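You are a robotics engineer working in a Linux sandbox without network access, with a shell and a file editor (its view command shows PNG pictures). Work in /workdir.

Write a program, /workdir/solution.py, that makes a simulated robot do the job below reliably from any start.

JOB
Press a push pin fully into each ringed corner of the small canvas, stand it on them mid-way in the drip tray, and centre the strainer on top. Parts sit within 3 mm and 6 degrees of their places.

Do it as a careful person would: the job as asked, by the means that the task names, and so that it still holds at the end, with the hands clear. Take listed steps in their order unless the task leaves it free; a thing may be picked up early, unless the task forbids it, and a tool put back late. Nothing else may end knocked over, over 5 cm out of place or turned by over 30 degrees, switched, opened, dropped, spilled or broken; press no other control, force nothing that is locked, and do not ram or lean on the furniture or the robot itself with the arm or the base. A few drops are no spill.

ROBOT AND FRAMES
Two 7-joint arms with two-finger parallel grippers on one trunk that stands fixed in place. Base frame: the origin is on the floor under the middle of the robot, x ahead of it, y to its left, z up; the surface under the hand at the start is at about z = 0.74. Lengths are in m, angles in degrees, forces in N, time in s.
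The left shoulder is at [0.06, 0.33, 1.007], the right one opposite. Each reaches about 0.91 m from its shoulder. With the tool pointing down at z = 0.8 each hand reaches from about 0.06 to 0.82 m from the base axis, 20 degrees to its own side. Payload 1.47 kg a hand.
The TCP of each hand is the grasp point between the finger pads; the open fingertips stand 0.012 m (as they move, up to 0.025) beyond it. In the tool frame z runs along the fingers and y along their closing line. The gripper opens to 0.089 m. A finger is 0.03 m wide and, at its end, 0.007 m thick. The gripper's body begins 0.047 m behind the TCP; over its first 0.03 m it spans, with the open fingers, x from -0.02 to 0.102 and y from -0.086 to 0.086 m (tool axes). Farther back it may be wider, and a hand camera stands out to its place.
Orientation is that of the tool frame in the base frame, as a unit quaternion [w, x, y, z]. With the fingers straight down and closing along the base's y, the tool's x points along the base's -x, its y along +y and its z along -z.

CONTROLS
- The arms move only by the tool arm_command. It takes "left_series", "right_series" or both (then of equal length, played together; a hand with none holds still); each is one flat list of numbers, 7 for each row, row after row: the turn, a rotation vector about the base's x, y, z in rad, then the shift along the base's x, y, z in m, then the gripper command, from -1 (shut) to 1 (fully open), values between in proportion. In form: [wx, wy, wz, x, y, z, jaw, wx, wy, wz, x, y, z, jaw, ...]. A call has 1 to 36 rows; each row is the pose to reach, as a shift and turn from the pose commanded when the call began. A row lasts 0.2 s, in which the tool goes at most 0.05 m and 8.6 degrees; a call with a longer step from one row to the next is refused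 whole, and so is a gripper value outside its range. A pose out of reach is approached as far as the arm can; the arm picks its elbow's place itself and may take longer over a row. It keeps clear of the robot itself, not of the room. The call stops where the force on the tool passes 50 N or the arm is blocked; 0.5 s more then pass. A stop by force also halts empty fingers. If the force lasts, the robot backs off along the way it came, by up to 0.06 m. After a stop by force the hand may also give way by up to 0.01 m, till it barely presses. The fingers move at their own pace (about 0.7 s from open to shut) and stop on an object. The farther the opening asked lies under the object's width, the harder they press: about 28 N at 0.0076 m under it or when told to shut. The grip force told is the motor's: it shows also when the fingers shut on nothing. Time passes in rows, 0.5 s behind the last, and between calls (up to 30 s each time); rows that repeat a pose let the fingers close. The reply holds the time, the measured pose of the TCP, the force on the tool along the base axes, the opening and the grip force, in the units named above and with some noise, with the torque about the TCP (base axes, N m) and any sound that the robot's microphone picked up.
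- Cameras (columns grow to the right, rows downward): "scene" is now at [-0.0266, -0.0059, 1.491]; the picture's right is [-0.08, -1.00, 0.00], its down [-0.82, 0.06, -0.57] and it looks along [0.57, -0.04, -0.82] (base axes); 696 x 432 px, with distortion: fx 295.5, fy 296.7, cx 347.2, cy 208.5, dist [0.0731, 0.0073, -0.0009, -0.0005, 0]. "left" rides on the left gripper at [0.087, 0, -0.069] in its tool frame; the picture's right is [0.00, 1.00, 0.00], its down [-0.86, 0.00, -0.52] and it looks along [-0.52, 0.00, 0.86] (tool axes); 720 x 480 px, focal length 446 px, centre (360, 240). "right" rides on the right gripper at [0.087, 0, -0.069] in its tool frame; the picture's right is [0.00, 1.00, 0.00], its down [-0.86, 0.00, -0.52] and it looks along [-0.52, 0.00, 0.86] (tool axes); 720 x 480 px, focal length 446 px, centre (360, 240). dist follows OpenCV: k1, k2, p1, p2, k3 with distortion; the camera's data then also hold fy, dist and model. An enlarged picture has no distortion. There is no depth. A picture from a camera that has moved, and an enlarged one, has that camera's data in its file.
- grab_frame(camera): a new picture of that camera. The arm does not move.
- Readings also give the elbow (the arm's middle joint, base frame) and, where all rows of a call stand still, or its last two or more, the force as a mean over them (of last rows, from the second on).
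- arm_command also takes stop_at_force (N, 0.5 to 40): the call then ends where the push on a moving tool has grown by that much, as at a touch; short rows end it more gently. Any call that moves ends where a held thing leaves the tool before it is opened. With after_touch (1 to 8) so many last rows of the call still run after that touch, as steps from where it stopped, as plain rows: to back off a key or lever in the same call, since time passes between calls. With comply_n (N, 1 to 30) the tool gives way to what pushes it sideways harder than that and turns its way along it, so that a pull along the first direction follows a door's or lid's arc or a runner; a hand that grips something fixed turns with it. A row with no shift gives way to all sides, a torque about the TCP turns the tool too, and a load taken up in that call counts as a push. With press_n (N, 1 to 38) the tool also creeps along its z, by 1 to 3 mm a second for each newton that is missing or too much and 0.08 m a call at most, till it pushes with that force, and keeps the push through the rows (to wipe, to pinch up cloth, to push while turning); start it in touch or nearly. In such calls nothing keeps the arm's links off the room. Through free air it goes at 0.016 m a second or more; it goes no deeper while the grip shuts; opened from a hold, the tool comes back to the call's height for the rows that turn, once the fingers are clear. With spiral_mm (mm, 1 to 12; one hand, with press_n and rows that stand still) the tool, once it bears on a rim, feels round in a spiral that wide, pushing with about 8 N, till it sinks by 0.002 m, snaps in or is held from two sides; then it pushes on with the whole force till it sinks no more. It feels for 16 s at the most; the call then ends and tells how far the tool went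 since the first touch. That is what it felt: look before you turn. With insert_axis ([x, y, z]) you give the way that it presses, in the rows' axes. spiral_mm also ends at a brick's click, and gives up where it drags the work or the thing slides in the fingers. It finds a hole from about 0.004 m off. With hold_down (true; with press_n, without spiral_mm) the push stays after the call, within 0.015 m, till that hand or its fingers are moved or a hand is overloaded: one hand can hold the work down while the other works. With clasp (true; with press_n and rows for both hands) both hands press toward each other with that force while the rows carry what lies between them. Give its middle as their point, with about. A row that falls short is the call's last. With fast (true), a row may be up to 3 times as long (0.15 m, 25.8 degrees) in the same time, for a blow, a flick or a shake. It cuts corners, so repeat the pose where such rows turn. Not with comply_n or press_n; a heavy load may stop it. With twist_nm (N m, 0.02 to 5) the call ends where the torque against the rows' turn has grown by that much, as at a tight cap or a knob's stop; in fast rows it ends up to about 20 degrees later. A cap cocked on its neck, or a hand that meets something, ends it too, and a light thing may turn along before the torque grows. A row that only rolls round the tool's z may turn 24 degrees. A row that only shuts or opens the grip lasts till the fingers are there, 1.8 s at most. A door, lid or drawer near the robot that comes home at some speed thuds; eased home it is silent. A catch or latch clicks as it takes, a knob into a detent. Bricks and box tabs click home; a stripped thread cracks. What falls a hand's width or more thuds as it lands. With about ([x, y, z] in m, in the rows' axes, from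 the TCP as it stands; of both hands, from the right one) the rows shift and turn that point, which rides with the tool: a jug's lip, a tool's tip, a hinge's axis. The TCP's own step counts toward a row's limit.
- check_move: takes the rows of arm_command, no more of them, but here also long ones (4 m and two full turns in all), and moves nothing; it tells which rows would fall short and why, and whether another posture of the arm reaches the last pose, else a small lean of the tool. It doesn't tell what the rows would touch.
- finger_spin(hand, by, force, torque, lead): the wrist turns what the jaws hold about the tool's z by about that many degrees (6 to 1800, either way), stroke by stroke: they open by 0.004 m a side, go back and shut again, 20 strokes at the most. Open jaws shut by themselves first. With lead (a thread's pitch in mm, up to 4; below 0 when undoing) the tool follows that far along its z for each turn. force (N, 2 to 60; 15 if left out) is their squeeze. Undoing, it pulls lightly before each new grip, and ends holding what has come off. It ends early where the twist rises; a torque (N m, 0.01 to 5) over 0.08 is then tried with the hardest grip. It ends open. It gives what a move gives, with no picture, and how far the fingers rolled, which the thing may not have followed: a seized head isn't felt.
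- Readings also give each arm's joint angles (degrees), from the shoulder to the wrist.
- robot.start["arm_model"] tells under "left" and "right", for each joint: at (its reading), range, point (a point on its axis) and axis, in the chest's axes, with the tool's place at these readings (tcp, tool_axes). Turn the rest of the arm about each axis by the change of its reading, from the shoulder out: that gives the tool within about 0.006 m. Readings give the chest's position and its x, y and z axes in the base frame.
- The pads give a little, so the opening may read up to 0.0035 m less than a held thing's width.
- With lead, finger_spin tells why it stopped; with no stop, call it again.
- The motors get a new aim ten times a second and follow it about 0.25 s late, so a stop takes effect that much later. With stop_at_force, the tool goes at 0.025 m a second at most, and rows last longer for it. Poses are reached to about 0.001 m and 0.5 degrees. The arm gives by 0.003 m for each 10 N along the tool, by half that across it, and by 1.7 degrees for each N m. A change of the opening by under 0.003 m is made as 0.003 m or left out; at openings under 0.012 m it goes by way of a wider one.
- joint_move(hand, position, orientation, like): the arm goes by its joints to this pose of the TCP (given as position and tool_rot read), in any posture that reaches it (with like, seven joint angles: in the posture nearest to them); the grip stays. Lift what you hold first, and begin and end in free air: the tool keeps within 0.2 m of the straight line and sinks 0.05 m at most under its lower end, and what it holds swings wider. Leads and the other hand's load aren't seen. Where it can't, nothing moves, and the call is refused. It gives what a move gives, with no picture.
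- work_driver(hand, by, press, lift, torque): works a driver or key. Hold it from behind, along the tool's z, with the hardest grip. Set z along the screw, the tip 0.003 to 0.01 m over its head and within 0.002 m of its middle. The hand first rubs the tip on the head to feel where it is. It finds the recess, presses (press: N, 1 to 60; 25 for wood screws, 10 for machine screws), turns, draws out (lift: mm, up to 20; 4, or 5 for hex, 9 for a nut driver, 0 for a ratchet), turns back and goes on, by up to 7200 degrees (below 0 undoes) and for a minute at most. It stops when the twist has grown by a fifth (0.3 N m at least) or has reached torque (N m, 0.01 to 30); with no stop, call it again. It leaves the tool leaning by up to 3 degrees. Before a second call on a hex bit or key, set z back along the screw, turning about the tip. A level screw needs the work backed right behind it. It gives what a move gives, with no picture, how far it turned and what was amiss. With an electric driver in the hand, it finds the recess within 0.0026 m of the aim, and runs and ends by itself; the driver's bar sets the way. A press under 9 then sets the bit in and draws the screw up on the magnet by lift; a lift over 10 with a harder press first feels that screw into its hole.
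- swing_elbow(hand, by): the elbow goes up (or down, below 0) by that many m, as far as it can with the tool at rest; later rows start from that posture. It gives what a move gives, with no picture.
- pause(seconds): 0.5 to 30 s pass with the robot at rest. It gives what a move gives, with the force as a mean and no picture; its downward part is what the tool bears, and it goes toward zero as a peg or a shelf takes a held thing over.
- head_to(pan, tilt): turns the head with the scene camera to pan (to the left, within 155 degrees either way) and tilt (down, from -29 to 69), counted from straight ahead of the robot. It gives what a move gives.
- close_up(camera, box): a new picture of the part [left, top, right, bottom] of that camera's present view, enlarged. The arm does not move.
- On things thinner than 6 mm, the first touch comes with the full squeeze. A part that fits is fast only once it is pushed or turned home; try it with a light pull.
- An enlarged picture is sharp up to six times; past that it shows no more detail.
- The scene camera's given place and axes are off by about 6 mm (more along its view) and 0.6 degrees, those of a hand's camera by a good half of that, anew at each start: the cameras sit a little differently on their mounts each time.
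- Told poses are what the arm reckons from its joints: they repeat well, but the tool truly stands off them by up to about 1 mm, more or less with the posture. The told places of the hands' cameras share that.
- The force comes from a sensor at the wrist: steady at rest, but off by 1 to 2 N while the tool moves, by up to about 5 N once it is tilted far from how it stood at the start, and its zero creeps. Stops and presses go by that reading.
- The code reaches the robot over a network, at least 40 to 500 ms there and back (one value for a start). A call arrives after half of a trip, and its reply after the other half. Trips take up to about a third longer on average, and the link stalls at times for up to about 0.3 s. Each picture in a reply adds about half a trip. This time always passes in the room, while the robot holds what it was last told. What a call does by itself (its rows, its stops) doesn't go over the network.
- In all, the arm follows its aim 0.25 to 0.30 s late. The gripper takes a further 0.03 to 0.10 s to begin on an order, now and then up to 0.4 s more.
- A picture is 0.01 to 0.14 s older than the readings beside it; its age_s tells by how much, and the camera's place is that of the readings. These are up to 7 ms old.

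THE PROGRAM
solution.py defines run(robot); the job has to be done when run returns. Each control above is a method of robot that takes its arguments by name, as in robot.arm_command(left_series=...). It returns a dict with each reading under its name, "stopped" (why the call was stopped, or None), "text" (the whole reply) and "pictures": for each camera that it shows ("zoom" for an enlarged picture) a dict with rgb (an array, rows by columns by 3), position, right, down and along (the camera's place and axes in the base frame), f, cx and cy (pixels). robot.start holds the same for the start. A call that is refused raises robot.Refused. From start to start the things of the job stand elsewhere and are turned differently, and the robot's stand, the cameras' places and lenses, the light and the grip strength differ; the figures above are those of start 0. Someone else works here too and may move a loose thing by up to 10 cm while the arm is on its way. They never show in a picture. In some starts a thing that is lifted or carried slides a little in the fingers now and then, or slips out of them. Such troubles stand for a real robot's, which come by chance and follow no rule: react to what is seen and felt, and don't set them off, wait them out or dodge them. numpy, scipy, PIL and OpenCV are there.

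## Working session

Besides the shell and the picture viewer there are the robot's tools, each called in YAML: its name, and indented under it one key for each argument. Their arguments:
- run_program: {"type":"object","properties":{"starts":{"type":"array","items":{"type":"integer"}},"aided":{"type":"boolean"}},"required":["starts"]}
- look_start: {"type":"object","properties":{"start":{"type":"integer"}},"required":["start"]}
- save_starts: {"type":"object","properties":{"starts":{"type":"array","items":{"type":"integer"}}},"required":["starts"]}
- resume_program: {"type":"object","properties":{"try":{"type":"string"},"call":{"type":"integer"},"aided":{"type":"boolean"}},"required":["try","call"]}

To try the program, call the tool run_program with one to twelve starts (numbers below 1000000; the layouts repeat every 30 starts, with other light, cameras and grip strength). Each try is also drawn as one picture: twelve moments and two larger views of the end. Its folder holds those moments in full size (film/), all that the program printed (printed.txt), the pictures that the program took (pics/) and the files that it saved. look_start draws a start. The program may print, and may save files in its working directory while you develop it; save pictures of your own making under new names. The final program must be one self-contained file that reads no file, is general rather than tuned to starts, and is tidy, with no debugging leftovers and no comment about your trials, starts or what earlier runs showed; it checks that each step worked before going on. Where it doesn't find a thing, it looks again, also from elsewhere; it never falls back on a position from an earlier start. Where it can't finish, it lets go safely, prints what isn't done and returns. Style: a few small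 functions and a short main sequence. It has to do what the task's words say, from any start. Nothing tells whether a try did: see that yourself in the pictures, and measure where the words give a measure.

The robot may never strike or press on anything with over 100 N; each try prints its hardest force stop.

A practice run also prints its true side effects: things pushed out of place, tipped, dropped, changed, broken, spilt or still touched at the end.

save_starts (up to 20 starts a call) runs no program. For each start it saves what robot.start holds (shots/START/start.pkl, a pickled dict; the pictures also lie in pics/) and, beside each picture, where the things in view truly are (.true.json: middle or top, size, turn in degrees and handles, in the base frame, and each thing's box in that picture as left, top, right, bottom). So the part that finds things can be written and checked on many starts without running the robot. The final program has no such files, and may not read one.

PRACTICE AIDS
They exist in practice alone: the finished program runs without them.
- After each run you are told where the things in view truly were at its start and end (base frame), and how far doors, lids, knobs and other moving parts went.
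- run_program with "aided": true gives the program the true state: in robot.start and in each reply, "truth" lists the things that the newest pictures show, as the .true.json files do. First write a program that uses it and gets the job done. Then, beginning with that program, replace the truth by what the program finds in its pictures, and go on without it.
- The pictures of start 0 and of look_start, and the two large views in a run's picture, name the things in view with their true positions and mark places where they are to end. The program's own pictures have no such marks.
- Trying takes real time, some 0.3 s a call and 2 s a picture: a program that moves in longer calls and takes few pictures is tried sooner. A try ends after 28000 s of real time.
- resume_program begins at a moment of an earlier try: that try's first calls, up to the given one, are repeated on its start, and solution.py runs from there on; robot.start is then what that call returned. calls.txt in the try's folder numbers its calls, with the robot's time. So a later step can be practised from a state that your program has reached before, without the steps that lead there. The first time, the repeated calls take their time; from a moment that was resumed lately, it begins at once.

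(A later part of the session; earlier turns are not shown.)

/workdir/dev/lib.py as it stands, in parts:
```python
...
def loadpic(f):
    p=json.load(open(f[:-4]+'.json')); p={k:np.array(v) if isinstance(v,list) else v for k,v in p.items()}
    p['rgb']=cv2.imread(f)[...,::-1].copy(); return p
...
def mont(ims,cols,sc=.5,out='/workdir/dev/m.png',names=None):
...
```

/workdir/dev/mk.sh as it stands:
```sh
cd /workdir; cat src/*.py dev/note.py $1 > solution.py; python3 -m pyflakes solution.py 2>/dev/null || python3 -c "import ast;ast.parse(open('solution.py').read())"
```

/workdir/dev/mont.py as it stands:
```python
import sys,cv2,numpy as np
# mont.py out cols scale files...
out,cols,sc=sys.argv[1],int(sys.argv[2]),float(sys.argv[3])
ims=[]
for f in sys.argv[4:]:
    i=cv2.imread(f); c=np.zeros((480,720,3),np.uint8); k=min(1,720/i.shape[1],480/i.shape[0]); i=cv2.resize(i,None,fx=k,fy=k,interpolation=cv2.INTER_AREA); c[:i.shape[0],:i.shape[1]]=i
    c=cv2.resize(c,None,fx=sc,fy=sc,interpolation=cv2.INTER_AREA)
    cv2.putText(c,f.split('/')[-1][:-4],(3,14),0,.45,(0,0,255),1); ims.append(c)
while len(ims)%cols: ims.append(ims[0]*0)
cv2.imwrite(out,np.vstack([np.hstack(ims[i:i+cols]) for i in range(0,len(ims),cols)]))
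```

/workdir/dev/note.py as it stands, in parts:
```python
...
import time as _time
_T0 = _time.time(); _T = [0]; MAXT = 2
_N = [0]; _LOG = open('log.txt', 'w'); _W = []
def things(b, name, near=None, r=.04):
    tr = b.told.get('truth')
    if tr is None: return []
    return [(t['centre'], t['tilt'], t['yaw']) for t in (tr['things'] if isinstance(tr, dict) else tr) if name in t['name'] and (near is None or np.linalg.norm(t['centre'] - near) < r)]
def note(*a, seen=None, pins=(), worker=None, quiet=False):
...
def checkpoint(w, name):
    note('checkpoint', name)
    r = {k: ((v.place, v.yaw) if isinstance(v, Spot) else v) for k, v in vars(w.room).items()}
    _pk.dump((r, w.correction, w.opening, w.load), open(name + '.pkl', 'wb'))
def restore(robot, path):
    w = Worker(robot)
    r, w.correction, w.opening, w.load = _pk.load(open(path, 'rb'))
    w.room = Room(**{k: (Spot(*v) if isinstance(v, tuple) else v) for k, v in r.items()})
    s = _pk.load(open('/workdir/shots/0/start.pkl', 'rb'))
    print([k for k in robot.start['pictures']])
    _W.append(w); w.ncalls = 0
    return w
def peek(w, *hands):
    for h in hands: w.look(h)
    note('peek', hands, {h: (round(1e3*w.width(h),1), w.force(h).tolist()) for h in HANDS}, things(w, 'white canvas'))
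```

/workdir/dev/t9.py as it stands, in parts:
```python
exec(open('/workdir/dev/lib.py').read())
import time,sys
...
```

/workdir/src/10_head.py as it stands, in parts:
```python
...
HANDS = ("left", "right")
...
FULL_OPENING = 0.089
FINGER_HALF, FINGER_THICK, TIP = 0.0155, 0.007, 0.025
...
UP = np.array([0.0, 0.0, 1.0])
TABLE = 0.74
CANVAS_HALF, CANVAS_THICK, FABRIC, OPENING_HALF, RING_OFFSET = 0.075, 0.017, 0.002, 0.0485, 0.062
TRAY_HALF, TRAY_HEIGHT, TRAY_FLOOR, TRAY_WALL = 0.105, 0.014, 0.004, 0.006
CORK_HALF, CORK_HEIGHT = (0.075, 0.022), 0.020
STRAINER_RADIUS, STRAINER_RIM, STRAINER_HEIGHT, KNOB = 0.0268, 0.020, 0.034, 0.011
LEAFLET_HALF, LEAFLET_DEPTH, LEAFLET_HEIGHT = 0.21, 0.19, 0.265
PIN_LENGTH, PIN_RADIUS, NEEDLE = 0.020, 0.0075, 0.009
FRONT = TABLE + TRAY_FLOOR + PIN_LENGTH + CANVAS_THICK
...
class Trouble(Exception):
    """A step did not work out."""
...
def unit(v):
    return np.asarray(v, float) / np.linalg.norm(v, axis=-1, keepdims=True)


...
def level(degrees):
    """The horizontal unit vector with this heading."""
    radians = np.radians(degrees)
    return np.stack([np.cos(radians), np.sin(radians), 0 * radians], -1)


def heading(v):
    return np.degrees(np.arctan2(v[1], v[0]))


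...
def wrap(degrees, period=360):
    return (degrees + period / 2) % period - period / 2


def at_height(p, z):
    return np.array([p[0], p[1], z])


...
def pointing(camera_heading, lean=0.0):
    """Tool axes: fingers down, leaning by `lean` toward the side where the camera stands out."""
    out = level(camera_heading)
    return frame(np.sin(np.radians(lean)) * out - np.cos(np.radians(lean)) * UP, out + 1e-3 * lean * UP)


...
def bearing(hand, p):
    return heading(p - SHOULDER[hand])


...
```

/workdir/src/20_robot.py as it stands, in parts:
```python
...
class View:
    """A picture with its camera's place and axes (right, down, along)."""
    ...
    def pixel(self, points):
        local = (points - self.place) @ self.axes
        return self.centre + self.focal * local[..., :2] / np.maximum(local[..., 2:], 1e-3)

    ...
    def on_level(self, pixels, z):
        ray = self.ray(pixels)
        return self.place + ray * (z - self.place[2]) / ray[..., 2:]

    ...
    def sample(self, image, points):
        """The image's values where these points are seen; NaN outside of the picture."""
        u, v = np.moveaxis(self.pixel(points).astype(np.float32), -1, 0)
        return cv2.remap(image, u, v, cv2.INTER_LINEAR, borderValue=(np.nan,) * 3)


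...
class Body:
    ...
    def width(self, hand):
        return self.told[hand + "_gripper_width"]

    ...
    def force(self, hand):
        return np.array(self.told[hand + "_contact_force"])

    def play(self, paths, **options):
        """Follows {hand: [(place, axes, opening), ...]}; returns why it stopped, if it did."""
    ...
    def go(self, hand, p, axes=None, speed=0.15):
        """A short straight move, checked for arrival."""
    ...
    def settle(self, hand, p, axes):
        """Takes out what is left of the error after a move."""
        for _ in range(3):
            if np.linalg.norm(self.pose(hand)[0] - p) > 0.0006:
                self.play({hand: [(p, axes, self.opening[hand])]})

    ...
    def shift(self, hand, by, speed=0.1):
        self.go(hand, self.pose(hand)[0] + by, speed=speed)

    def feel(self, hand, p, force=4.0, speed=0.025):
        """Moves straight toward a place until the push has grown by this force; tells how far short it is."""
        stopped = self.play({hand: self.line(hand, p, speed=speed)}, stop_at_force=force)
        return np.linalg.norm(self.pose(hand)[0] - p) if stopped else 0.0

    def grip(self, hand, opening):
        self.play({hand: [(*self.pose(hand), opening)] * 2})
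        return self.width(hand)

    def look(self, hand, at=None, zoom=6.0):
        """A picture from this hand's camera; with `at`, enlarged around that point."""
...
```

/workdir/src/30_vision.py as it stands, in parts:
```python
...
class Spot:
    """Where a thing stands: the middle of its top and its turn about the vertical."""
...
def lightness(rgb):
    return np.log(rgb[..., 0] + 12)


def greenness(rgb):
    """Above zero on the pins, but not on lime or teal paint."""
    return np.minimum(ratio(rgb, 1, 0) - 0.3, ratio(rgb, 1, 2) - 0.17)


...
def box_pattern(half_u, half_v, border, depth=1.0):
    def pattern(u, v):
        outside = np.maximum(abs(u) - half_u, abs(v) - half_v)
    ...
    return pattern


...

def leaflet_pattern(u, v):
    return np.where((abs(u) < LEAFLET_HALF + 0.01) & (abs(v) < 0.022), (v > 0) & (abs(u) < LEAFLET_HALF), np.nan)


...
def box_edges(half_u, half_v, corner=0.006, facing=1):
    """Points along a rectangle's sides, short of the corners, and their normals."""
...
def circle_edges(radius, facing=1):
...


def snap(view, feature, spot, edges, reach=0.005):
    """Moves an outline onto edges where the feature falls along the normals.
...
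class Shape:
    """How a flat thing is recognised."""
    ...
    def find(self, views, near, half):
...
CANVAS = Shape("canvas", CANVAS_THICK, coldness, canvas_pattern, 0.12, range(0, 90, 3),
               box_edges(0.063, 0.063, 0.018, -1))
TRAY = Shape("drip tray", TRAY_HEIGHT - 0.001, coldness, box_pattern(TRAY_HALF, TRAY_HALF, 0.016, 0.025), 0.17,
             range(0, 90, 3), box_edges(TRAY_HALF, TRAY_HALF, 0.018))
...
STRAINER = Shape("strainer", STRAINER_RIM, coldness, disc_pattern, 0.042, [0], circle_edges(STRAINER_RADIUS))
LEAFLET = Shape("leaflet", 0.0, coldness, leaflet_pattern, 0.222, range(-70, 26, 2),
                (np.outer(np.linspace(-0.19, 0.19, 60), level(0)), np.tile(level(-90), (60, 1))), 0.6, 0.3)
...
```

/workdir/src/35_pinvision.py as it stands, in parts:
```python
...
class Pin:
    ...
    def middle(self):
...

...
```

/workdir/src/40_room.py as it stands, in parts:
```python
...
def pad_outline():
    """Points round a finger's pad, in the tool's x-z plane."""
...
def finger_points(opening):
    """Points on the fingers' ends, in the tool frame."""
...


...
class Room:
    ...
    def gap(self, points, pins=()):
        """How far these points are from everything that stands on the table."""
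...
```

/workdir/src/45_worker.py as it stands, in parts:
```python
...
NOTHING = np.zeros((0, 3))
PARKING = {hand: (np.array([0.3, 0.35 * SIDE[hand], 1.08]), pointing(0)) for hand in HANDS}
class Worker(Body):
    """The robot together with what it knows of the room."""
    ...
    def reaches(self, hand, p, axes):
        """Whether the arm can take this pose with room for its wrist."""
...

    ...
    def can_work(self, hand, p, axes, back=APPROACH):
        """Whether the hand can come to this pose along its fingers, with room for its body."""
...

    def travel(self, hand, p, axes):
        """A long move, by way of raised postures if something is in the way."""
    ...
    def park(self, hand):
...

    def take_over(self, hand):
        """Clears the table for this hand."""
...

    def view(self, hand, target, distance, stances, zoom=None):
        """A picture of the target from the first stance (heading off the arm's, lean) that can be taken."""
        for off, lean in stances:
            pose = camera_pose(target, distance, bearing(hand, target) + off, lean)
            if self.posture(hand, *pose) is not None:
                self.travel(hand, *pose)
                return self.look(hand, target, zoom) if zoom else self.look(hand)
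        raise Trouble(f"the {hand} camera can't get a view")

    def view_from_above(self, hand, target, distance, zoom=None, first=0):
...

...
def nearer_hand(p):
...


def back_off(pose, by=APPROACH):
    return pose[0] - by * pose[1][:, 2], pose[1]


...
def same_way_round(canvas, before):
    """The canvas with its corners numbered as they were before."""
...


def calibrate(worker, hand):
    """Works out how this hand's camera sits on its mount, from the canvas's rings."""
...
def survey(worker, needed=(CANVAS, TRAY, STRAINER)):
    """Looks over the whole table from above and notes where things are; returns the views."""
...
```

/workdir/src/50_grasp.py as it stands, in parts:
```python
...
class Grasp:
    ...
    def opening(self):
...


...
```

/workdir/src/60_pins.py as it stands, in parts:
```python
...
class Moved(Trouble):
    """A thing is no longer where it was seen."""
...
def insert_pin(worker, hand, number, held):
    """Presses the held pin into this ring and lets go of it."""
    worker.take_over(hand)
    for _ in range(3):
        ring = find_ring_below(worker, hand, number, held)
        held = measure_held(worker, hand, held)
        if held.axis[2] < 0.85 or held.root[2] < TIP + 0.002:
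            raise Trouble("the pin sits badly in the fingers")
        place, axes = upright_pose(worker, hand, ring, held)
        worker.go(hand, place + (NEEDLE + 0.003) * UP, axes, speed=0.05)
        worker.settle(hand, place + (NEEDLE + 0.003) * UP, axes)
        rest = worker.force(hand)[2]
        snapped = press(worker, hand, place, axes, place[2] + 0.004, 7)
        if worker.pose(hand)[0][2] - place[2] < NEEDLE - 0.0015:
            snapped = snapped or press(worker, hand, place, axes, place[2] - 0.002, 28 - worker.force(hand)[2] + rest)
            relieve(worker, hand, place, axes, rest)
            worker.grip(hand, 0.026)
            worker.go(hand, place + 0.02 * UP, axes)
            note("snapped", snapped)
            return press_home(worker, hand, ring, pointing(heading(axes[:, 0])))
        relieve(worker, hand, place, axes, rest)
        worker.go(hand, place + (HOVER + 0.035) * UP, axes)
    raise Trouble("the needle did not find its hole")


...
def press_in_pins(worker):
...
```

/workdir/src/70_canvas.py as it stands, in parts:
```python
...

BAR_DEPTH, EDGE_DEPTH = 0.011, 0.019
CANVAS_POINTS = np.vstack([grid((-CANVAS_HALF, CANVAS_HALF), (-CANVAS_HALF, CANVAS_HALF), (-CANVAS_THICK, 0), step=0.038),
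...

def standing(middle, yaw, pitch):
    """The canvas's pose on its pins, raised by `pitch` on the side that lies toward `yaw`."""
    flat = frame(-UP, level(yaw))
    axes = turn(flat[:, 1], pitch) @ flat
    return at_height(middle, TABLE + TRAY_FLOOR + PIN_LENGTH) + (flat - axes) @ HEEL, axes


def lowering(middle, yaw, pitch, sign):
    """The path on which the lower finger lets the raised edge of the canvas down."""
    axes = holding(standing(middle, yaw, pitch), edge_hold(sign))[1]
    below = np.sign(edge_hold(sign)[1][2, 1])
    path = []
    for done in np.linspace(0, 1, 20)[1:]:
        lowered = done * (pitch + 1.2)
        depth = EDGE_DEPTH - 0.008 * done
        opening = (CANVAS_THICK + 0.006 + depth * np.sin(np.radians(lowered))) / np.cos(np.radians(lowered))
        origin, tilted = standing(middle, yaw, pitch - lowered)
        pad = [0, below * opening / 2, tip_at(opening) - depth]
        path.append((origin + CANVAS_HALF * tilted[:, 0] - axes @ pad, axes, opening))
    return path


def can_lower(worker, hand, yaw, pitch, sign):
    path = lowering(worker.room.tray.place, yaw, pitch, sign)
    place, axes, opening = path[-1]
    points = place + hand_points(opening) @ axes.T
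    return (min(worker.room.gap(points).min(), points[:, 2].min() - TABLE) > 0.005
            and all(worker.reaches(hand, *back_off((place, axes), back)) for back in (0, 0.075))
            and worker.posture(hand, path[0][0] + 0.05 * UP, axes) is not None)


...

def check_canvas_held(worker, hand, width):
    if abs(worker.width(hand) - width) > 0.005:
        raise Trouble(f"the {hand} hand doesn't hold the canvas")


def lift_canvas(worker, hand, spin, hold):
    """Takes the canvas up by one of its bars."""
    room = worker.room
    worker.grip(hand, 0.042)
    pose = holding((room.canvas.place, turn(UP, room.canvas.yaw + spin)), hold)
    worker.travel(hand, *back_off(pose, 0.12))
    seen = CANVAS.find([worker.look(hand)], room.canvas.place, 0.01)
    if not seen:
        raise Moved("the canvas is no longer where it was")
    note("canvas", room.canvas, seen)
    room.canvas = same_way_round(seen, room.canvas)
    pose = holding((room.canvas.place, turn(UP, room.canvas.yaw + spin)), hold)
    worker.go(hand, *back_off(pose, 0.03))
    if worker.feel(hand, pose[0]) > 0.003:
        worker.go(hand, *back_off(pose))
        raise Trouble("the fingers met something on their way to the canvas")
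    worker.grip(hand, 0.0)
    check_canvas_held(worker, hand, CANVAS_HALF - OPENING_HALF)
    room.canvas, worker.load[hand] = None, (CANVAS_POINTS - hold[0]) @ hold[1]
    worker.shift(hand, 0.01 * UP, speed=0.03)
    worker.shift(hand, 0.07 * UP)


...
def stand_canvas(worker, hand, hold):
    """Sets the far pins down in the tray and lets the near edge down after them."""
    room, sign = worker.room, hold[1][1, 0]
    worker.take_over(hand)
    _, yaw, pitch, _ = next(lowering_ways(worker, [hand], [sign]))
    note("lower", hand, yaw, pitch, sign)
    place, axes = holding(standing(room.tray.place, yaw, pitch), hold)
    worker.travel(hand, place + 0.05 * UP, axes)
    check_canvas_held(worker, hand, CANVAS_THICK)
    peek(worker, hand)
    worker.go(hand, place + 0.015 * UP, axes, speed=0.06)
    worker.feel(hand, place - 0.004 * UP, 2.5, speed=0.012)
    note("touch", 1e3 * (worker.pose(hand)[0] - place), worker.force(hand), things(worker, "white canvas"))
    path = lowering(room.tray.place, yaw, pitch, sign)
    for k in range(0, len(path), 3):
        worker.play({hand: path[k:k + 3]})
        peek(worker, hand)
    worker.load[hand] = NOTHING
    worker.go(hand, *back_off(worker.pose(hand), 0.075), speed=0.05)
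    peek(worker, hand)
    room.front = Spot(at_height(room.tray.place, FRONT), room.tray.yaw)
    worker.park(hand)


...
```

View /workdir/dev/m.png

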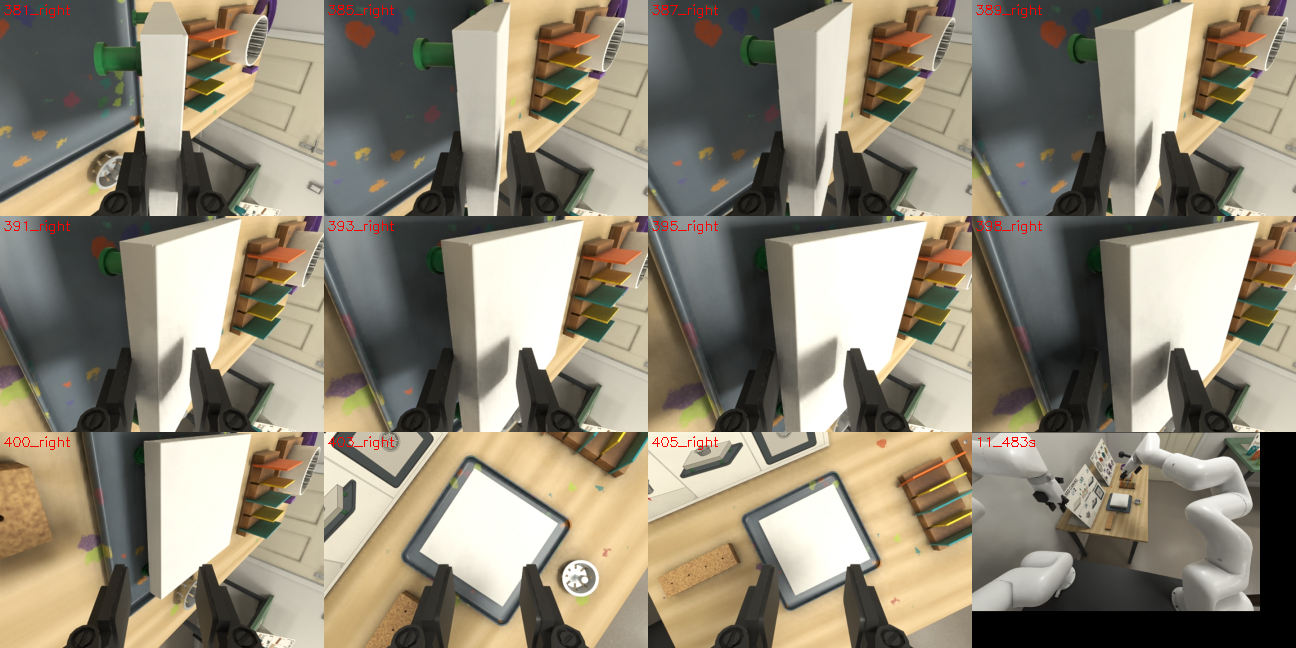

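```bash
cd /workdir && python3 - <<'E'
def sub(f,a,b):
    s=open(f).read(); assert s.count(a)==1,(f,a,s.count(a)); open(f,'w').write(s.replace(a,b))
sub('src/70_canvas.py','''    path = lowering(room.tray.place, yaw, pitch, sign)
    for k in range(0, len(path), 3):
        worker.play({hand: path[k:k + 3]})
        peek(worker, hand)
''','''    worker.play({hand: lowering(room.tray.place, yaw, pitch, sign)})
''')
sub('src/70_canvas.py','''done * (pitch + 1.2)''','done * (pitch + 0.7)')
sub('src/70_canvas.py','''0.008 * done''','0.005 * done')
sub('src/70_canvas.py','''    """The canvas's pose on its pins, raised by `pitch` on the side that lies toward `yaw`."""''','''    """The canvas's pose on two pins, raised by `pitch` on the side toward `yaw`, from where it creeps to the middle."""''')
sub('src/70_canvas.py','''at_height(middle, TABLE + TRAY_FLOOR + PIN_LENGTH) + (flat''','''at_height(middle, FRONT - CANVAS_THICK) + CREEP * level(yaw) + (flat''')
sub('src/70_canvas.py','''BAR_DEPTH, EDGE_DEPTH = 0.011, 0.019''','''BAR_DEPTH, EDGE_DEPTH, CREEP = 0.011, 0.019, 0.006''')
sub('src/70_canvas.py','''min(worker.room.gap(points).min(), points[:, 2].min() - TABLE) > 0.005''','''worker.room.gap(points).min() > 0.004 and points[:, 2].min() > TABLE + TRAY_FLOOR + 0.002''')
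sub('src/30_vision.py','''TRAY = Shape(''','''CANVAS_FRONT = Shape("standing canvas", FRONT - TABLE, whiteness, box_pattern(CANVAS_HALF, CANVAS_HALF, 0.012, 0.04), 0.125,
                     range(0, 90, 3), box_edges(CANVAS_HALF, CANVAS_HALF))
TRAY = Shape(''')
sub('src/30_vision.py','''def greenness(''','''def whiteness(rgb):
    return np.log(rgb[..., 2] + 12)


def greenness(''')
sub('src/45_worker.py','''        for off, lean in stances:
            pose = camera_pose''','''        for off, lean in stances:
            pose = camera_pose''')
sub('src/45_worker.py','''                self.travel(hand, *pose)
                return self.look''','''                self.travel(hand, *pose)
                if not zoom and 0 < self.opening[hand] < FULL_OPENING:
                    self.grip(hand, FULL_OPENING)
                return self.look''')
E
cat > src/75_centre.py <<'E'


# ---------------------------------------------------------------- centring the canvas

GYRATION = 2 * RING_OFFSET ** 2


def measure_standing(worker):
    """Finds the standing canvas and the tray in one picture; returns that."""
    room = worker.room
    hand = nearer_hand(room.front.place)
    worker.take_over(hand)
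    for first in (0, 30, -30):
        view = worker.view_from_above(hand, room.front.place, 0.3, first=first)
        front, tray = CANVAS_FRONT.find([view], room.front.place, 0.03), TRAY.find([view], room.tray.place, 0.02)
        if front and tray:
            room.front, room.tray = same_way_round(front, tray), tray
            note("standing", front, tray, things(worker, "white canvas"), things(worker, "tray"))
            return view
    raise Moved("the canvas doesn't stand in the tray")


def pushing_pose(worker, point, way):
    """A hand, and its pose, in which the shut fingers touch this point of the canvas's top edge, pushing this way."""
    outline = finger_points(0.0)
    outline = (outline[:, None] - np.outer(np.linspace(0, 0.008, 9), UP)).reshape(-1, 3)
    for lean in (0, 15, 30):
        for hand in sorted(HANDS, key=lambda hand: hand != nearer_hand(point)):
            for off in sorted(wrap(heading(way) - bearing(hand, point) + np.arange(4) * 90), key=abs):
                axes = pointing(bearing(hand, point) + off, lean)
                tips = outline @ axes.T
                tips = tips[tips[:, 2] < tips[:, 2].min() + 0.0085]
                foremost = tips[tips @ way > (tips @ way).max() - 0.001].mean(0)
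                contact = at_height(foremost + way * ((tips - foremost) @ way).max(), tips[:, 2].max())
                if worker.can_work(hand, point - contact - 0.03 * way, axes) and worker.reaches(hand, point - contact, axes):
                    return hand, point - contact, axes
    raise Trouble("the canvas's side is out of reach")


def nudge(worker, way, distance, twist, further):
    """Pushes the canvas this far, off its middle so that it also turns by about `twist`."""
    front, across = worker.room.front, np.cross(UP, way)
    aside = np.clip(-np.radians(twist) * GYRATION / distance, -0.055, 0.055)
    skew = np.radians(wrap(front.yaw - heading(way), 90))
    point = front.place - (CANVAS_HALF / np.cos(skew) + aside * np.tan(skew)) * way + aside * across
    hand, place, axes = pushing_pose(worker, point, way)
    start = place - 0.008 * way
    worker.take_over(hand)
    worker.travel(hand, *back_off((start, axes)))
    worker.grip(hand, 0.0)
    worker.go(hand, start + 0.015 * UP, axes)
    if worker.feel(hand, start) == 0:
        worker.feel(hand, place + (distance * (1 + aside ** 2 / GYRATION) + further) * way, 6.0, speed=0.012)
        worker.shift(hand, -0.006 * way, speed=0.03)
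    worker.go(hand, *back_off((start, axes)))
    worker.grip(hand, FULL_OPENING)


def centre_canvas(worker):
    """Nudges the standing canvas till it is square in the middle of the tray."""
    room, further = worker.room, np.zeros(4)
    measure_standing(worker)
    for _ in range(10):
        before, ways = room.front, level(room.tray.yaw + np.arange(4) * 90)
        distances, twist = ways @ (room.tray.place - before.place), room.tray.yaw - before.yaw
        if np.linalg.norm(distances[:2]) < 0.0013 and abs(twist) < 2.5:
            return
        k, twist = distances.argmax(), twist * (abs(twist) > 1.5)
        distance = max(distances[k], abs(np.radians(twist)) * GYRATION / 0.11)
        note("nudge", k, 1e3 * distances[:2], twist, 1e3 * further)
        nudge(worker, ways[k], distance, twist, further[k])
        measure_standing(worker)
        further[k] += np.clip(distance - (room.front.place - before.place) @ ways[k], -0.002, 0.002)
    raise Trouble("the canvas doesn't come to the middle of the tray")
E
cat > dev/f2.py <<'E'
def run(robot):
    w = restore(robot, '/workdir/runs/018_start9/stood.pkl')
    s = _pk.load(open('/workdir/shots/9/start.pkl', 'rb'))
    robot.start['pictures'] = {**s['pictures'], **robot.start['pictures']}
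    centre_canvas(w)
    checkpoint(w, 'centred')
    st = w.room.strainer.place
    w.take_over('right')
    w.view_from_above('right', st, 0.22, zoom=3)
    w.view('right', st, 0.2, [(0, 0), (0, 10), (0, 20)], zoom=3)
    w.view('right', st, 0.2, [(0, 90), (30, 90), (60, 90), (90, 80), (60, 70)], zoom=3)
E
sh dev/mk.sh dev/f2.py; tail -6 runs/018_start9/calls.txt
```

```text
356 473.8 s grab_frame
357 476.6 s joint_move
358 479.8 s joint_move
359 479.9 s grab_frame
360 482.6 s joint_move
361 482.7 s grab_frame
```

resume_program:
  try: "018_start9"
  call: 357
  aided: true

```text
start 9: the program ran to its end; ended at 509 s after 22 calls; force stops 0; side effects: none; picture: runs/019_start9/film.png
truly, at the start (base frame, m): small white canvas middle [0.502, -0.023, 0.748], turned 3.0 degrees; pouring strainer middle [0.738, -0.057, 0.757], turned 166.0 degrees; large push pin middle [0.624, 0.134, 0.751], turned 25.0 degrees; large push pin middle [0.691, 0.147, 0.751], turned 90.0 degrees; large push pin middle [0.624, -0.044, 0.747], turned 16.0 degrees; large push pin middle [0.666, 0.044, 0.751], turned -127.0 degrees; cork block middle [0.485, 0.147, 0.75], turned 0.0 degrees; canvas leaflet middle [0.617, 0.364, 0.873], turned -3.0 degrees; drip tray middle [0.705, 0.102, 0.747], turned 0.0 degrees
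truly, at the end (base frame, m): small white canvas middle [0.706, 0.101, 0.773], turned 90.0 degrees; pouring strainer middle [0.738, -0.057, 0.757], turned 166.0 degrees; large push pin middle [0.767, 0.039, 0.758], turned -173.0 degrees; large push pin middle [0.643, 0.04, 0.759], turned 66.0 degrees; drip tray middle [0.705, 0.102, 0.747], turned 0.0 degrees; medium divider middle [0.955, -0.007, 0.775], turned 0.0 degrees; short divider middle [0.955, 0.025, 0.775], turned 0.0 degrees; medium divider middle [0.955, 0.057, 0.775], turned 0.0 degrees; slotted block middle [0.955, 0.057, 0.751], turned 0.0 degrees; short divider middle [0.955, 0.089, 0.775], turned 0.0 degrees; long divider middle [0.955, 0.121, 0.775], turned 0.0 degrees; cork block middle [0.485, 0.147, 0.75], turned 0.0 degrees; canvas leaflet middle [0.617, 0.364, 0.873], turned -3.0 degrees; split cup body middle [1.109, 0.087, 0.777], turned 0.0 degrees
[]
```

```bash
cd /workdir && R=runs/$(ls runs | tail -1); cat $R/log.txt; python3 dev/mont.py dev/m.png 3 0.6 $(ls $R/pics/*.png | tail -6)
```

```text
[3 481s r88] standing Spot([711.8 102.3],0.2) Spot([705.8 102.2],0.2) [([0.711, 0.102, 0.773], 180, 90.0)] [([0.705, 0.102, 0.747], 0, 0.0)]
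[3 481s r88] nudge 2 [-6.0122 -0.0868] 0.0 [0. 0. 0. 0.]
[13 496s r104] standing Spot([706.8 101.9],-0.2) Spot([706.  102.2],0.2) [([0.706, 0.101, 0.773], 180, 90.0)] [([0.705, 0.102, 0.747], 0, 0.0)]
[13 496s r104] checkpoint centred
```

View /workdir/dev/m.png

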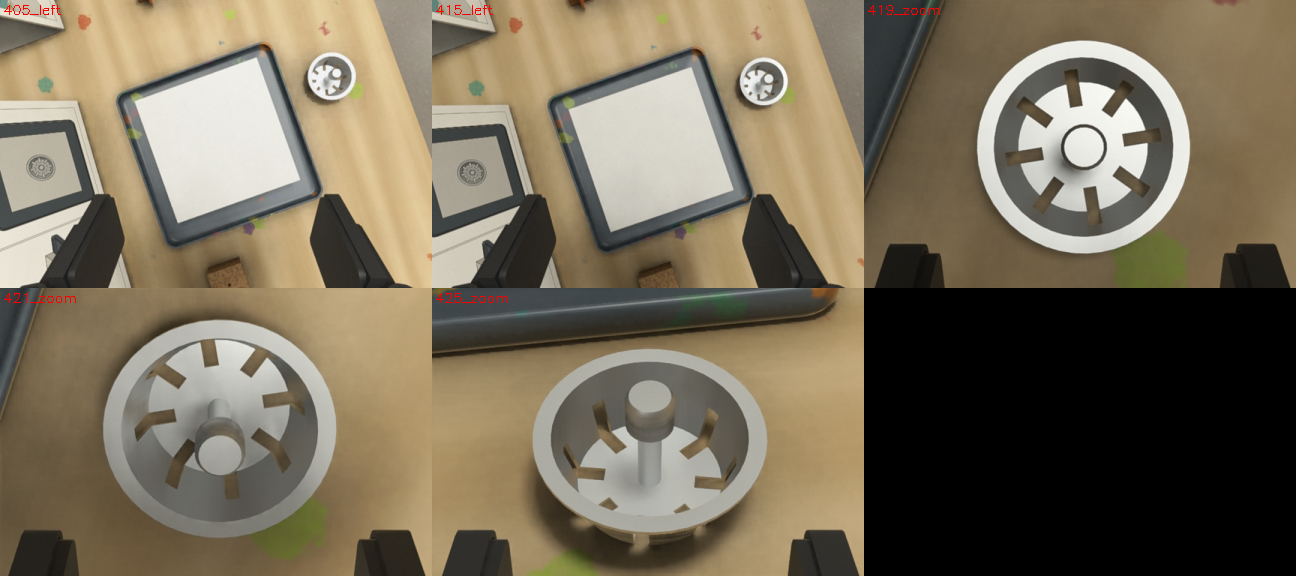

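```bash
cd /workdir && python3 - <<'E'
exec(open('/workdir/dev/lib.py').read())
r,corr,_,_=pickle.load(open('runs/019_start9/centred.pkl','rb'))
vs=[View(loadpic(f'runs/019_start9/pics/{k}_zoom.png'),corr['right']) for k in (419,421,425)]
def edge(v,c,R,sign,span=.002):
    n=level(np.arange(0,360,4.)); st=np.linspace(-span,span,101)
    pr=v.sample(cv2.GaussianBlur(lightness(v.rgb),None,1),c+(R+st[None,:,None])*n[:,None])
    g=sign*np.gradient(pr,axis=1); k=np.nan_to_num(g).argmax(1)
    return v.pixel(c+(R+st[k])[:,None]*n)
for name,R,z,sign,span in (('inner',.0244,.76,1,.002),('knob',.005,.774,-1,.0012)):
    c=np.array([.7383,-.0565,z])
    for it in range(3):
        px=[edge(v,c,R,sign,span) for v in vs]
        f=lambda x: np.concatenate([np.linalg.norm((v.on_level(p,x[2])-x[:3])[:,:2],axis=1)-x[3] for v,p in zip(vs,px)])*1e3
        s=least_squares(f,np.r_[c,R],loss='cauchy',f_scale=.15,x_scale=1e-3); c,R=s.x[:3],s.x[3]
    print(name,c*1e3,R*1e3,np.median(abs(s.fun)))
    if name=='inner': ci=c
v=vs[2]; im=v.rgb.copy()
side=unit(np.cross(UP,v.axes[:,2]))
for z in np.arange(.74,.7751,.005):
    for s in (-.006,.006): cv2.circle(im,tuple(int(q) for q in v.pixel(at_height(ci,z)+s*side)),2,(255,0,0),-1)
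for R in (.027,.029):
  for q in v.pixel(ci+R*level(np.arange(0,360,10.))): cv2.circle(im,tuple(int(x) for x in q),1,(0,0,255),-1)
mont([im],1,1.4)
E
```

```text
inner [738.4651 -56.4733 760.6333] 24.456174208822407 0.07919638672707931
knob [738.4579 -56.4861 774.4215] 5.038798655131361 0.05790829528352784
```

View /workdir/dev/m.png

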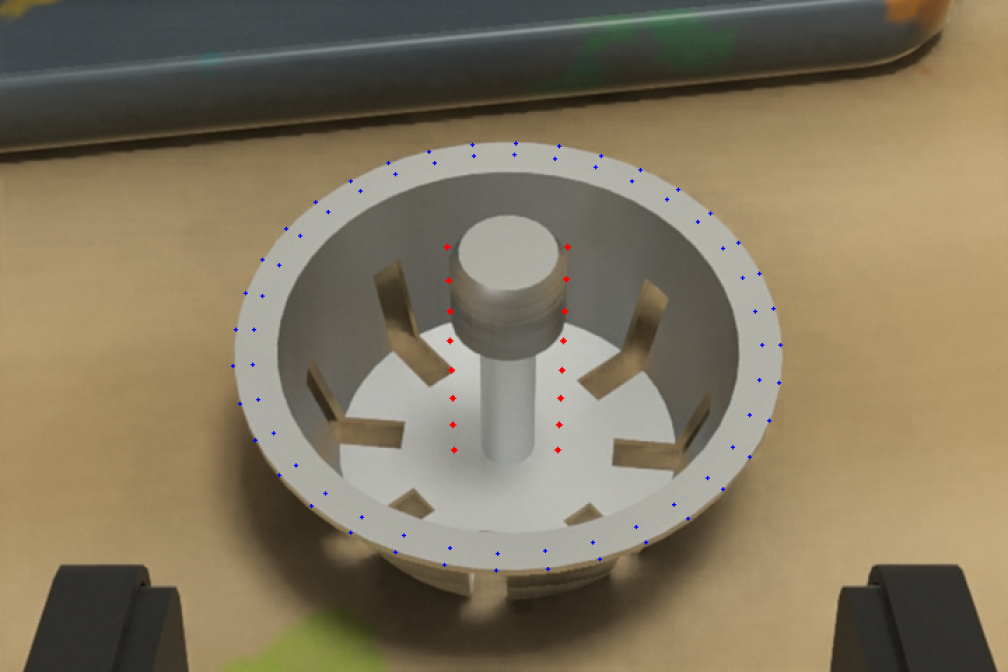

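```bash
cd /workdir && python3 - <<'E'
def sub(f,a,b):
    s=open(f).read(); assert s.count(a)==1,(f,a,s.count(a)); open(f,'w').write(s.replace(a,b))
sub('src/10_head.py','STRAINER_RADIUS, STRAINER_RIM, STRAINER_HEIGHT, KNOB = 0.0268, 0.020, 0.034, 0.011','STRAINER_RADIUS, STRAINER_BOWL, STRAINER_RIM, STRAINER_HEIGHT, KNOB = 0.029, 0.0245, 0.0203, 0.034, 0.012')
sub('src/30_vision.py','''def leaflet_pattern(''','''def bowl_pattern(u, v):
    radius = np.hypot(u, v)
    return np.where((radius < STRAINER_RADIUS) & (radius > 0.007), (radius > STRAINER_BOWL) | (radius < 0.017), np.nan)


def leaflet_pattern(''')
sub('src/30_vision.py','''LEAFLET = Shape(''','''STRAINER_ON_TOP = Shape("strainer", FRONT - TABLE + STRAINER_RIM, lightness, bowl_pattern, 0.032, [0],
                        circle_edges(STRAINER_BOWL, -1), 0.45)
LEAFLET = Shape(''')
E
cat > src/80_strainer.py <<'E'


# ---------------------------------------------------------------- the strainer

def knob_pose(worker, hand, rim, lean):
    """A pose in which the hand, leaning so much, holds the knob of a strainer with its rim here; or None."""
    for off in (0, 25, -25, 50, -50, 80, -80):
        axes = pointing(bearing(hand, rim) + off, lean)
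        pad = axes @ [-0.007 * lean / 30, 0, TIP - 0.0065]
        place = at_height(rim - pad, rim[2] + 0.001 - (pad_outline() @ axes[2]).min())
        if worker.can_work(hand, place, axes):
            return place, axes
    return None


def plan_carrying(worker, goal):
    """A hand and a lean with which the strainer can be both taken and put down."""
    rim = worker.room.strainer.place
    for lean in (0, 10, 20, 30, 38):
        for hand in sorted(HANDS, key=lambda hand: hand != nearer_hand(rim)):
            if knob_pose(worker, hand, rim, lean) and knob_pose(worker, hand, goal, lean):
                return hand, lean
    raise Trouble("the strainer is out of reach")


def lift_strainer(worker, hand, lean):
    """Takes the strainer up by its knob."""
    room = worker.room
    worker.take_over(hand)
    worker.grip(hand, 0.034)
    worker.travel(hand, *back_off(knob_pose(worker, hand, room.strainer.place, lean), 0.07))
    seen, share = snap(worker.look(hand, room.strainer.place, 2), lightness, room.strainer, STRAINER_ON_TOP.edges)
    note("strainer", room.strainer, seen, share, things(worker, "strainer"))
    pose = share > 0.35 and knob_pose(worker, hand, seen.place, lean)
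    if not pose:
        raise Moved("the strainer is no longer where it was")
    worker.go(hand, *back_off(pose, 0.022))
    worker.settle(hand, *back_off(pose, 0.022))
    if worker.feel(hand, pose[0], 3.0) > 0.002:
        worker.go(hand, *back_off(pose))
        raise Trouble("the fingers met something on their way to the strainer")
    worker.settle(hand, *pose)
    worker.grip(hand, 0.0)
    check_grip(worker, hand, KNOB, "strainer")
    body = np.vstack([circle_edges(STRAINER_RADIUS)[0][::6] - depth * UP for depth in (0, STRAINER_RIM)])
    room.strainer, worker.load[hand] = None, (seen.place + body - pose[0]) @ pose[1]
    worker.shift(hand, 0.008 * UP, speed=0.03)
    worker.go(hand, at_height(pose[0], pose[0][2] - seen.place[2] + FRONT + STRAINER_RIM + 0.035))


def set_strainer_down(worker, hand, lean, goal):
    load, worker.load[hand] = worker.load[hand], NOTHING
    place, axes = knob_pose(worker, hand, goal, lean)
    worker.load[hand] = load
    worker.travel(hand, place + 0.035 * UP, axes)
    check_grip(worker, hand, KNOB, "strainer")
    peek(worker, hand)
    worker.go(hand, place + 0.008 * UP, axes, speed=0.05)
    worker.settle(hand, place + 0.008 * UP, axes)
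    worker.feel(hand, place - 0.002 * UP, 2.5, speed=0.01)
    note("strainer touch", 1e3 * (worker.pose(hand)[0] - place), worker.force(hand))
    worker.grip(hand, KNOB + 0.012)
    worker.room.strainer, worker.load[hand] = Spot(goal), NOTHING
    worker.go(hand, *back_off((place, axes), 0.07), speed=0.08)


def put_strainer_on_top(worker):
    """Puts the strainer on the canvas, and again until it is seen to stand in the middle."""
    room, drift = worker.room, np.zeros(3)
    for _ in range(4):
        goal = room.front.place + STRAINER_RIM * UP - drift
        hand, lean = plan_carrying(worker, goal)
        lift_strainer(worker, hand, lean)
        set_strainer_down(worker, hand, lean, goal)
        room.strainer = STRAINER_ON_TOP.find([measure_standing(worker)], goal, 0.06)
        if not room.strainer:
            raise Trouble("the strainer doesn't stand on the canvas")
        off = at_height(room.strainer.place - room.front.place, 0)
        note("strainer off", 1e3 * off, things(worker, "strainer"))
        if np.linalg.norm(off) < 0.0016:
            return
        drift = np.clip(drift + 0.6 * off, -0.002, 0.002)
    raise Trouble("the strainer doesn't come to the middle of the canvas")
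E
python3 - <<'E'
import re
f='/workdir/src/70_canvas.py'; s=open(f).read()
a=s.index('def check_canvas_held'); b=s.index('def lift_canvas')
s=s[:a]+s[b:]
s=re.sub(r'check_canvas_held\((.*)\)\n',r'check_grip(\1, "canvas")\n',s)
open(f,'w').write(s)
f='/workdir/src/45_worker.py'; s=open(f).read()
s=s.replace('def back_off(','''def check_grip(worker, hand, width, name):
    if abs(worker.width(hand) - width) > 0.004:
        raise Trouble(f"the {hand} hand doesn't hold the {name}")


def back_off(''')
open(f,'w').write(s)
E
cat > dev/f3.py <<'E'
def run(robot):
    w = restore(robot, '/workdir/runs/019_start9/centred.pkl')
    s = _pk.load(open('/workdir/shots/9/start.pkl', 'rb'))
    robot.start['pictures'] = {**s['pictures'], **robot.start['pictures']}
    put_strainer_on_top(w)
    for h in HANDS: w.park(h)
E
sh dev/mk.sh dev/f3.py; tail -12 runs/019_start9/calls.txt
```

```text
368 494.3 s arm_command
369 496.0 s joint_move
370 496.1 s grab_frame
371 498.9 s joint_move
372 501.3 s joint_move
373 501.4 s close_up
374 503.1 s joint_move
375 503.3 s close_up
376 505.6 s joint_move
377 507.7 s joint_move
378 508.9 s joint_move
379 509.0 s close_up
```

resume_program:
  try: "019_start9"
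  call: 370
  aided: true

```text
start 9: the program ran to its end; ended at 525 s after 24 calls; force stops 0; side effects: none; picture: runs/020_start9/film.png
truly, at the start (base frame, m): small white canvas middle [0.502, -0.023, 0.748], turned 3.0 degrees; pouring strainer middle [0.738, -0.057, 0.757], turned 166.0 degrees; large push pin middle [0.624, 0.134, 0.751], turned 25.0 degrees; large push pin middle [0.691, 0.147, 0.751], turned 90.0 degrees; large push pin middle [0.624, -0.044, 0.747], turned 16.0 degrees; large push pin middle [0.666, 0.044, 0.751], turned -127.0 degrees; cork block middle [0.485, 0.147, 0.75], turned 0.0 degrees; canvas leaflet middle [0.617, 0.364, 0.873], turned -3.0 degrees; drip tray middle [0.705, 0.102, 0.747], turned 0.0 degrees
truly, at the end (base frame, m): small white canvas middle [0.706, 0.101, 0.773], turned 90.0 degrees; pouring strainer middle [0.707, 0.101, 0.798], turned 176.0 degrees; canvas leaflet middle [0.617, 0.364, 0.873], turned -3.0 degrees; cork block middle [0.485, 0.147, 0.75], turned 0.0 degrees
['left']
```

```bash
cd /workdir && R=runs/$(ls runs | tail -1); cat $R/log.txt; python3 dev/mont.py dev/m.png 3 0.6 $(ls $R/pics/*.png | tail -6)
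```

```text
[3 499s r25] strainer Spot([738.3 -56.2],-0.0) Spot([739.5 -56.6],-0.0) 1.0 [([0.738, -0.057, 0.757], 0, 166.0)]
[16 513s r42] peek ('left',) {'left': (12.0, [-1.1, 0.2, -0.1]), 'right': (41.2, [-0.3, 0.0, 0.3])} [([0.706, 0.101, 0.773], 180, 90.0)]
[18 517s r47] strainer touch [ 0.1051  0.152  -1.806 ] [-1.1 -0.2  0.4]
[23 522s r53] standing Spot([706.5 102. ],-0.2) Spot([705.6 102.4],0.2) [([0.706, 0.101, 0.773], 180, 90.0)] [([0.705, 0.102, 0.747], 0, 0.0)]
[23 522s r53] strainer off [1.0782 0.142  0.    ] [([0.707, 0.101, 0.798], 0, 176.0)]
```

View /workdir/dev/m.png

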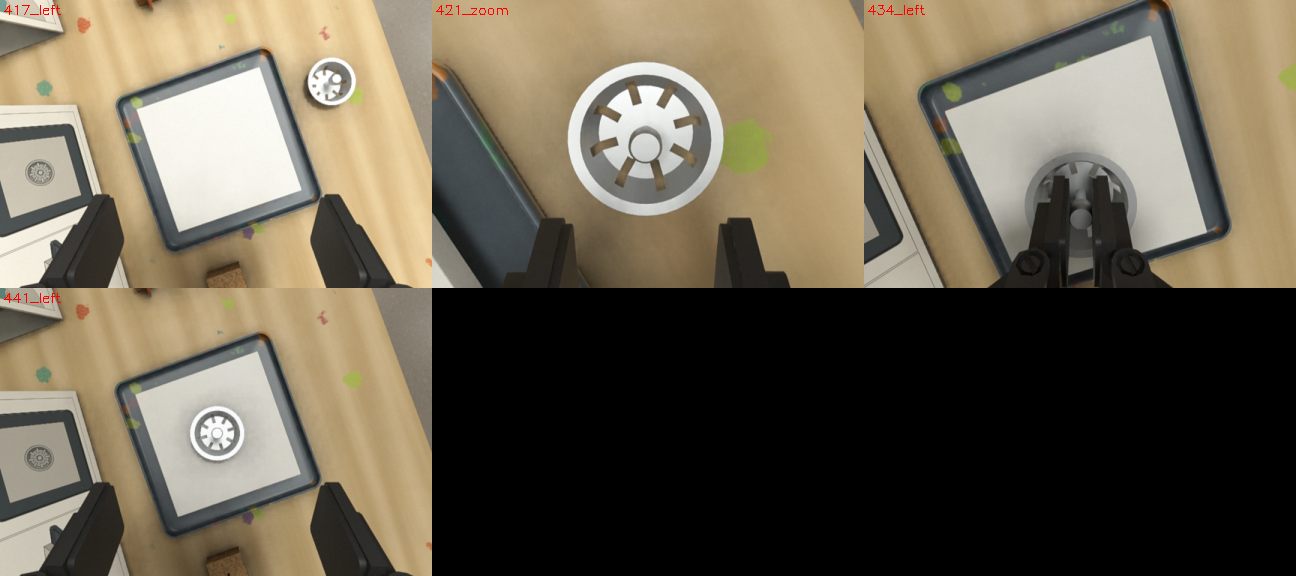

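```bash
cd /workdir && cat > src/90_main.py <<'E'


# ---------------------------------------------------------------- the job

def get_ready(worker):
    """Raises both hands, finds the things and matches the cameras with the hands."""
    for hand in HANDS:
        place = worker.pose(hand)[0]
        worker.go(hand, at_height(place, max(place[2], PARKING[hand][0][2])))
    survey(worker)
    for hand in HANDS:
        calibrate(worker, hand)


def again_if_moved(worker, step, needed):
    for _ in range(3):
        try:
            return step(worker)
        except Moved as trouble:
            print(f"Trying again: {trouble}.")
            survey(worker, needed)
    raise Trouble("things keep moving")


def run(robot):
    worker = Worker(robot)
    try:
        get_ready(worker)
        checkpoint(worker, 'ready')
        press_in_pins(worker)
        checkpoint(worker, 'pins')
        again_if_moved(worker, turn_canvas_over, (CANVAS, TRAY, STRAINER))
        checkpoint(worker, 'stood')
        centre_canvas(worker)
        checkpoint(worker, 'centred')
        again_if_moved(worker, put_strainer_on_top, (TRAY, STRAINER))
        note("DONE")
    except Trouble as trouble:
        print(f"Not done: {trouble}.")
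        return
    for hand in HANDS:
        worker.park(hand)
E
sed -i 's/MAXT = 2/MAXT = 6/' dev/note.py
python3 - <<'E'
f='/workdir/src/60_pins.py'; s=open(f).read()
import re
s=re.sub(r'        note\("press".*\n','',s)
s=s.replace('''            note("snapped", snapped)''','''            note("snapped", snapped, worker.force(hand))''')
open(f,'w').write(s)
E
sh dev/mk.sh; nproc
```

```text
2
```

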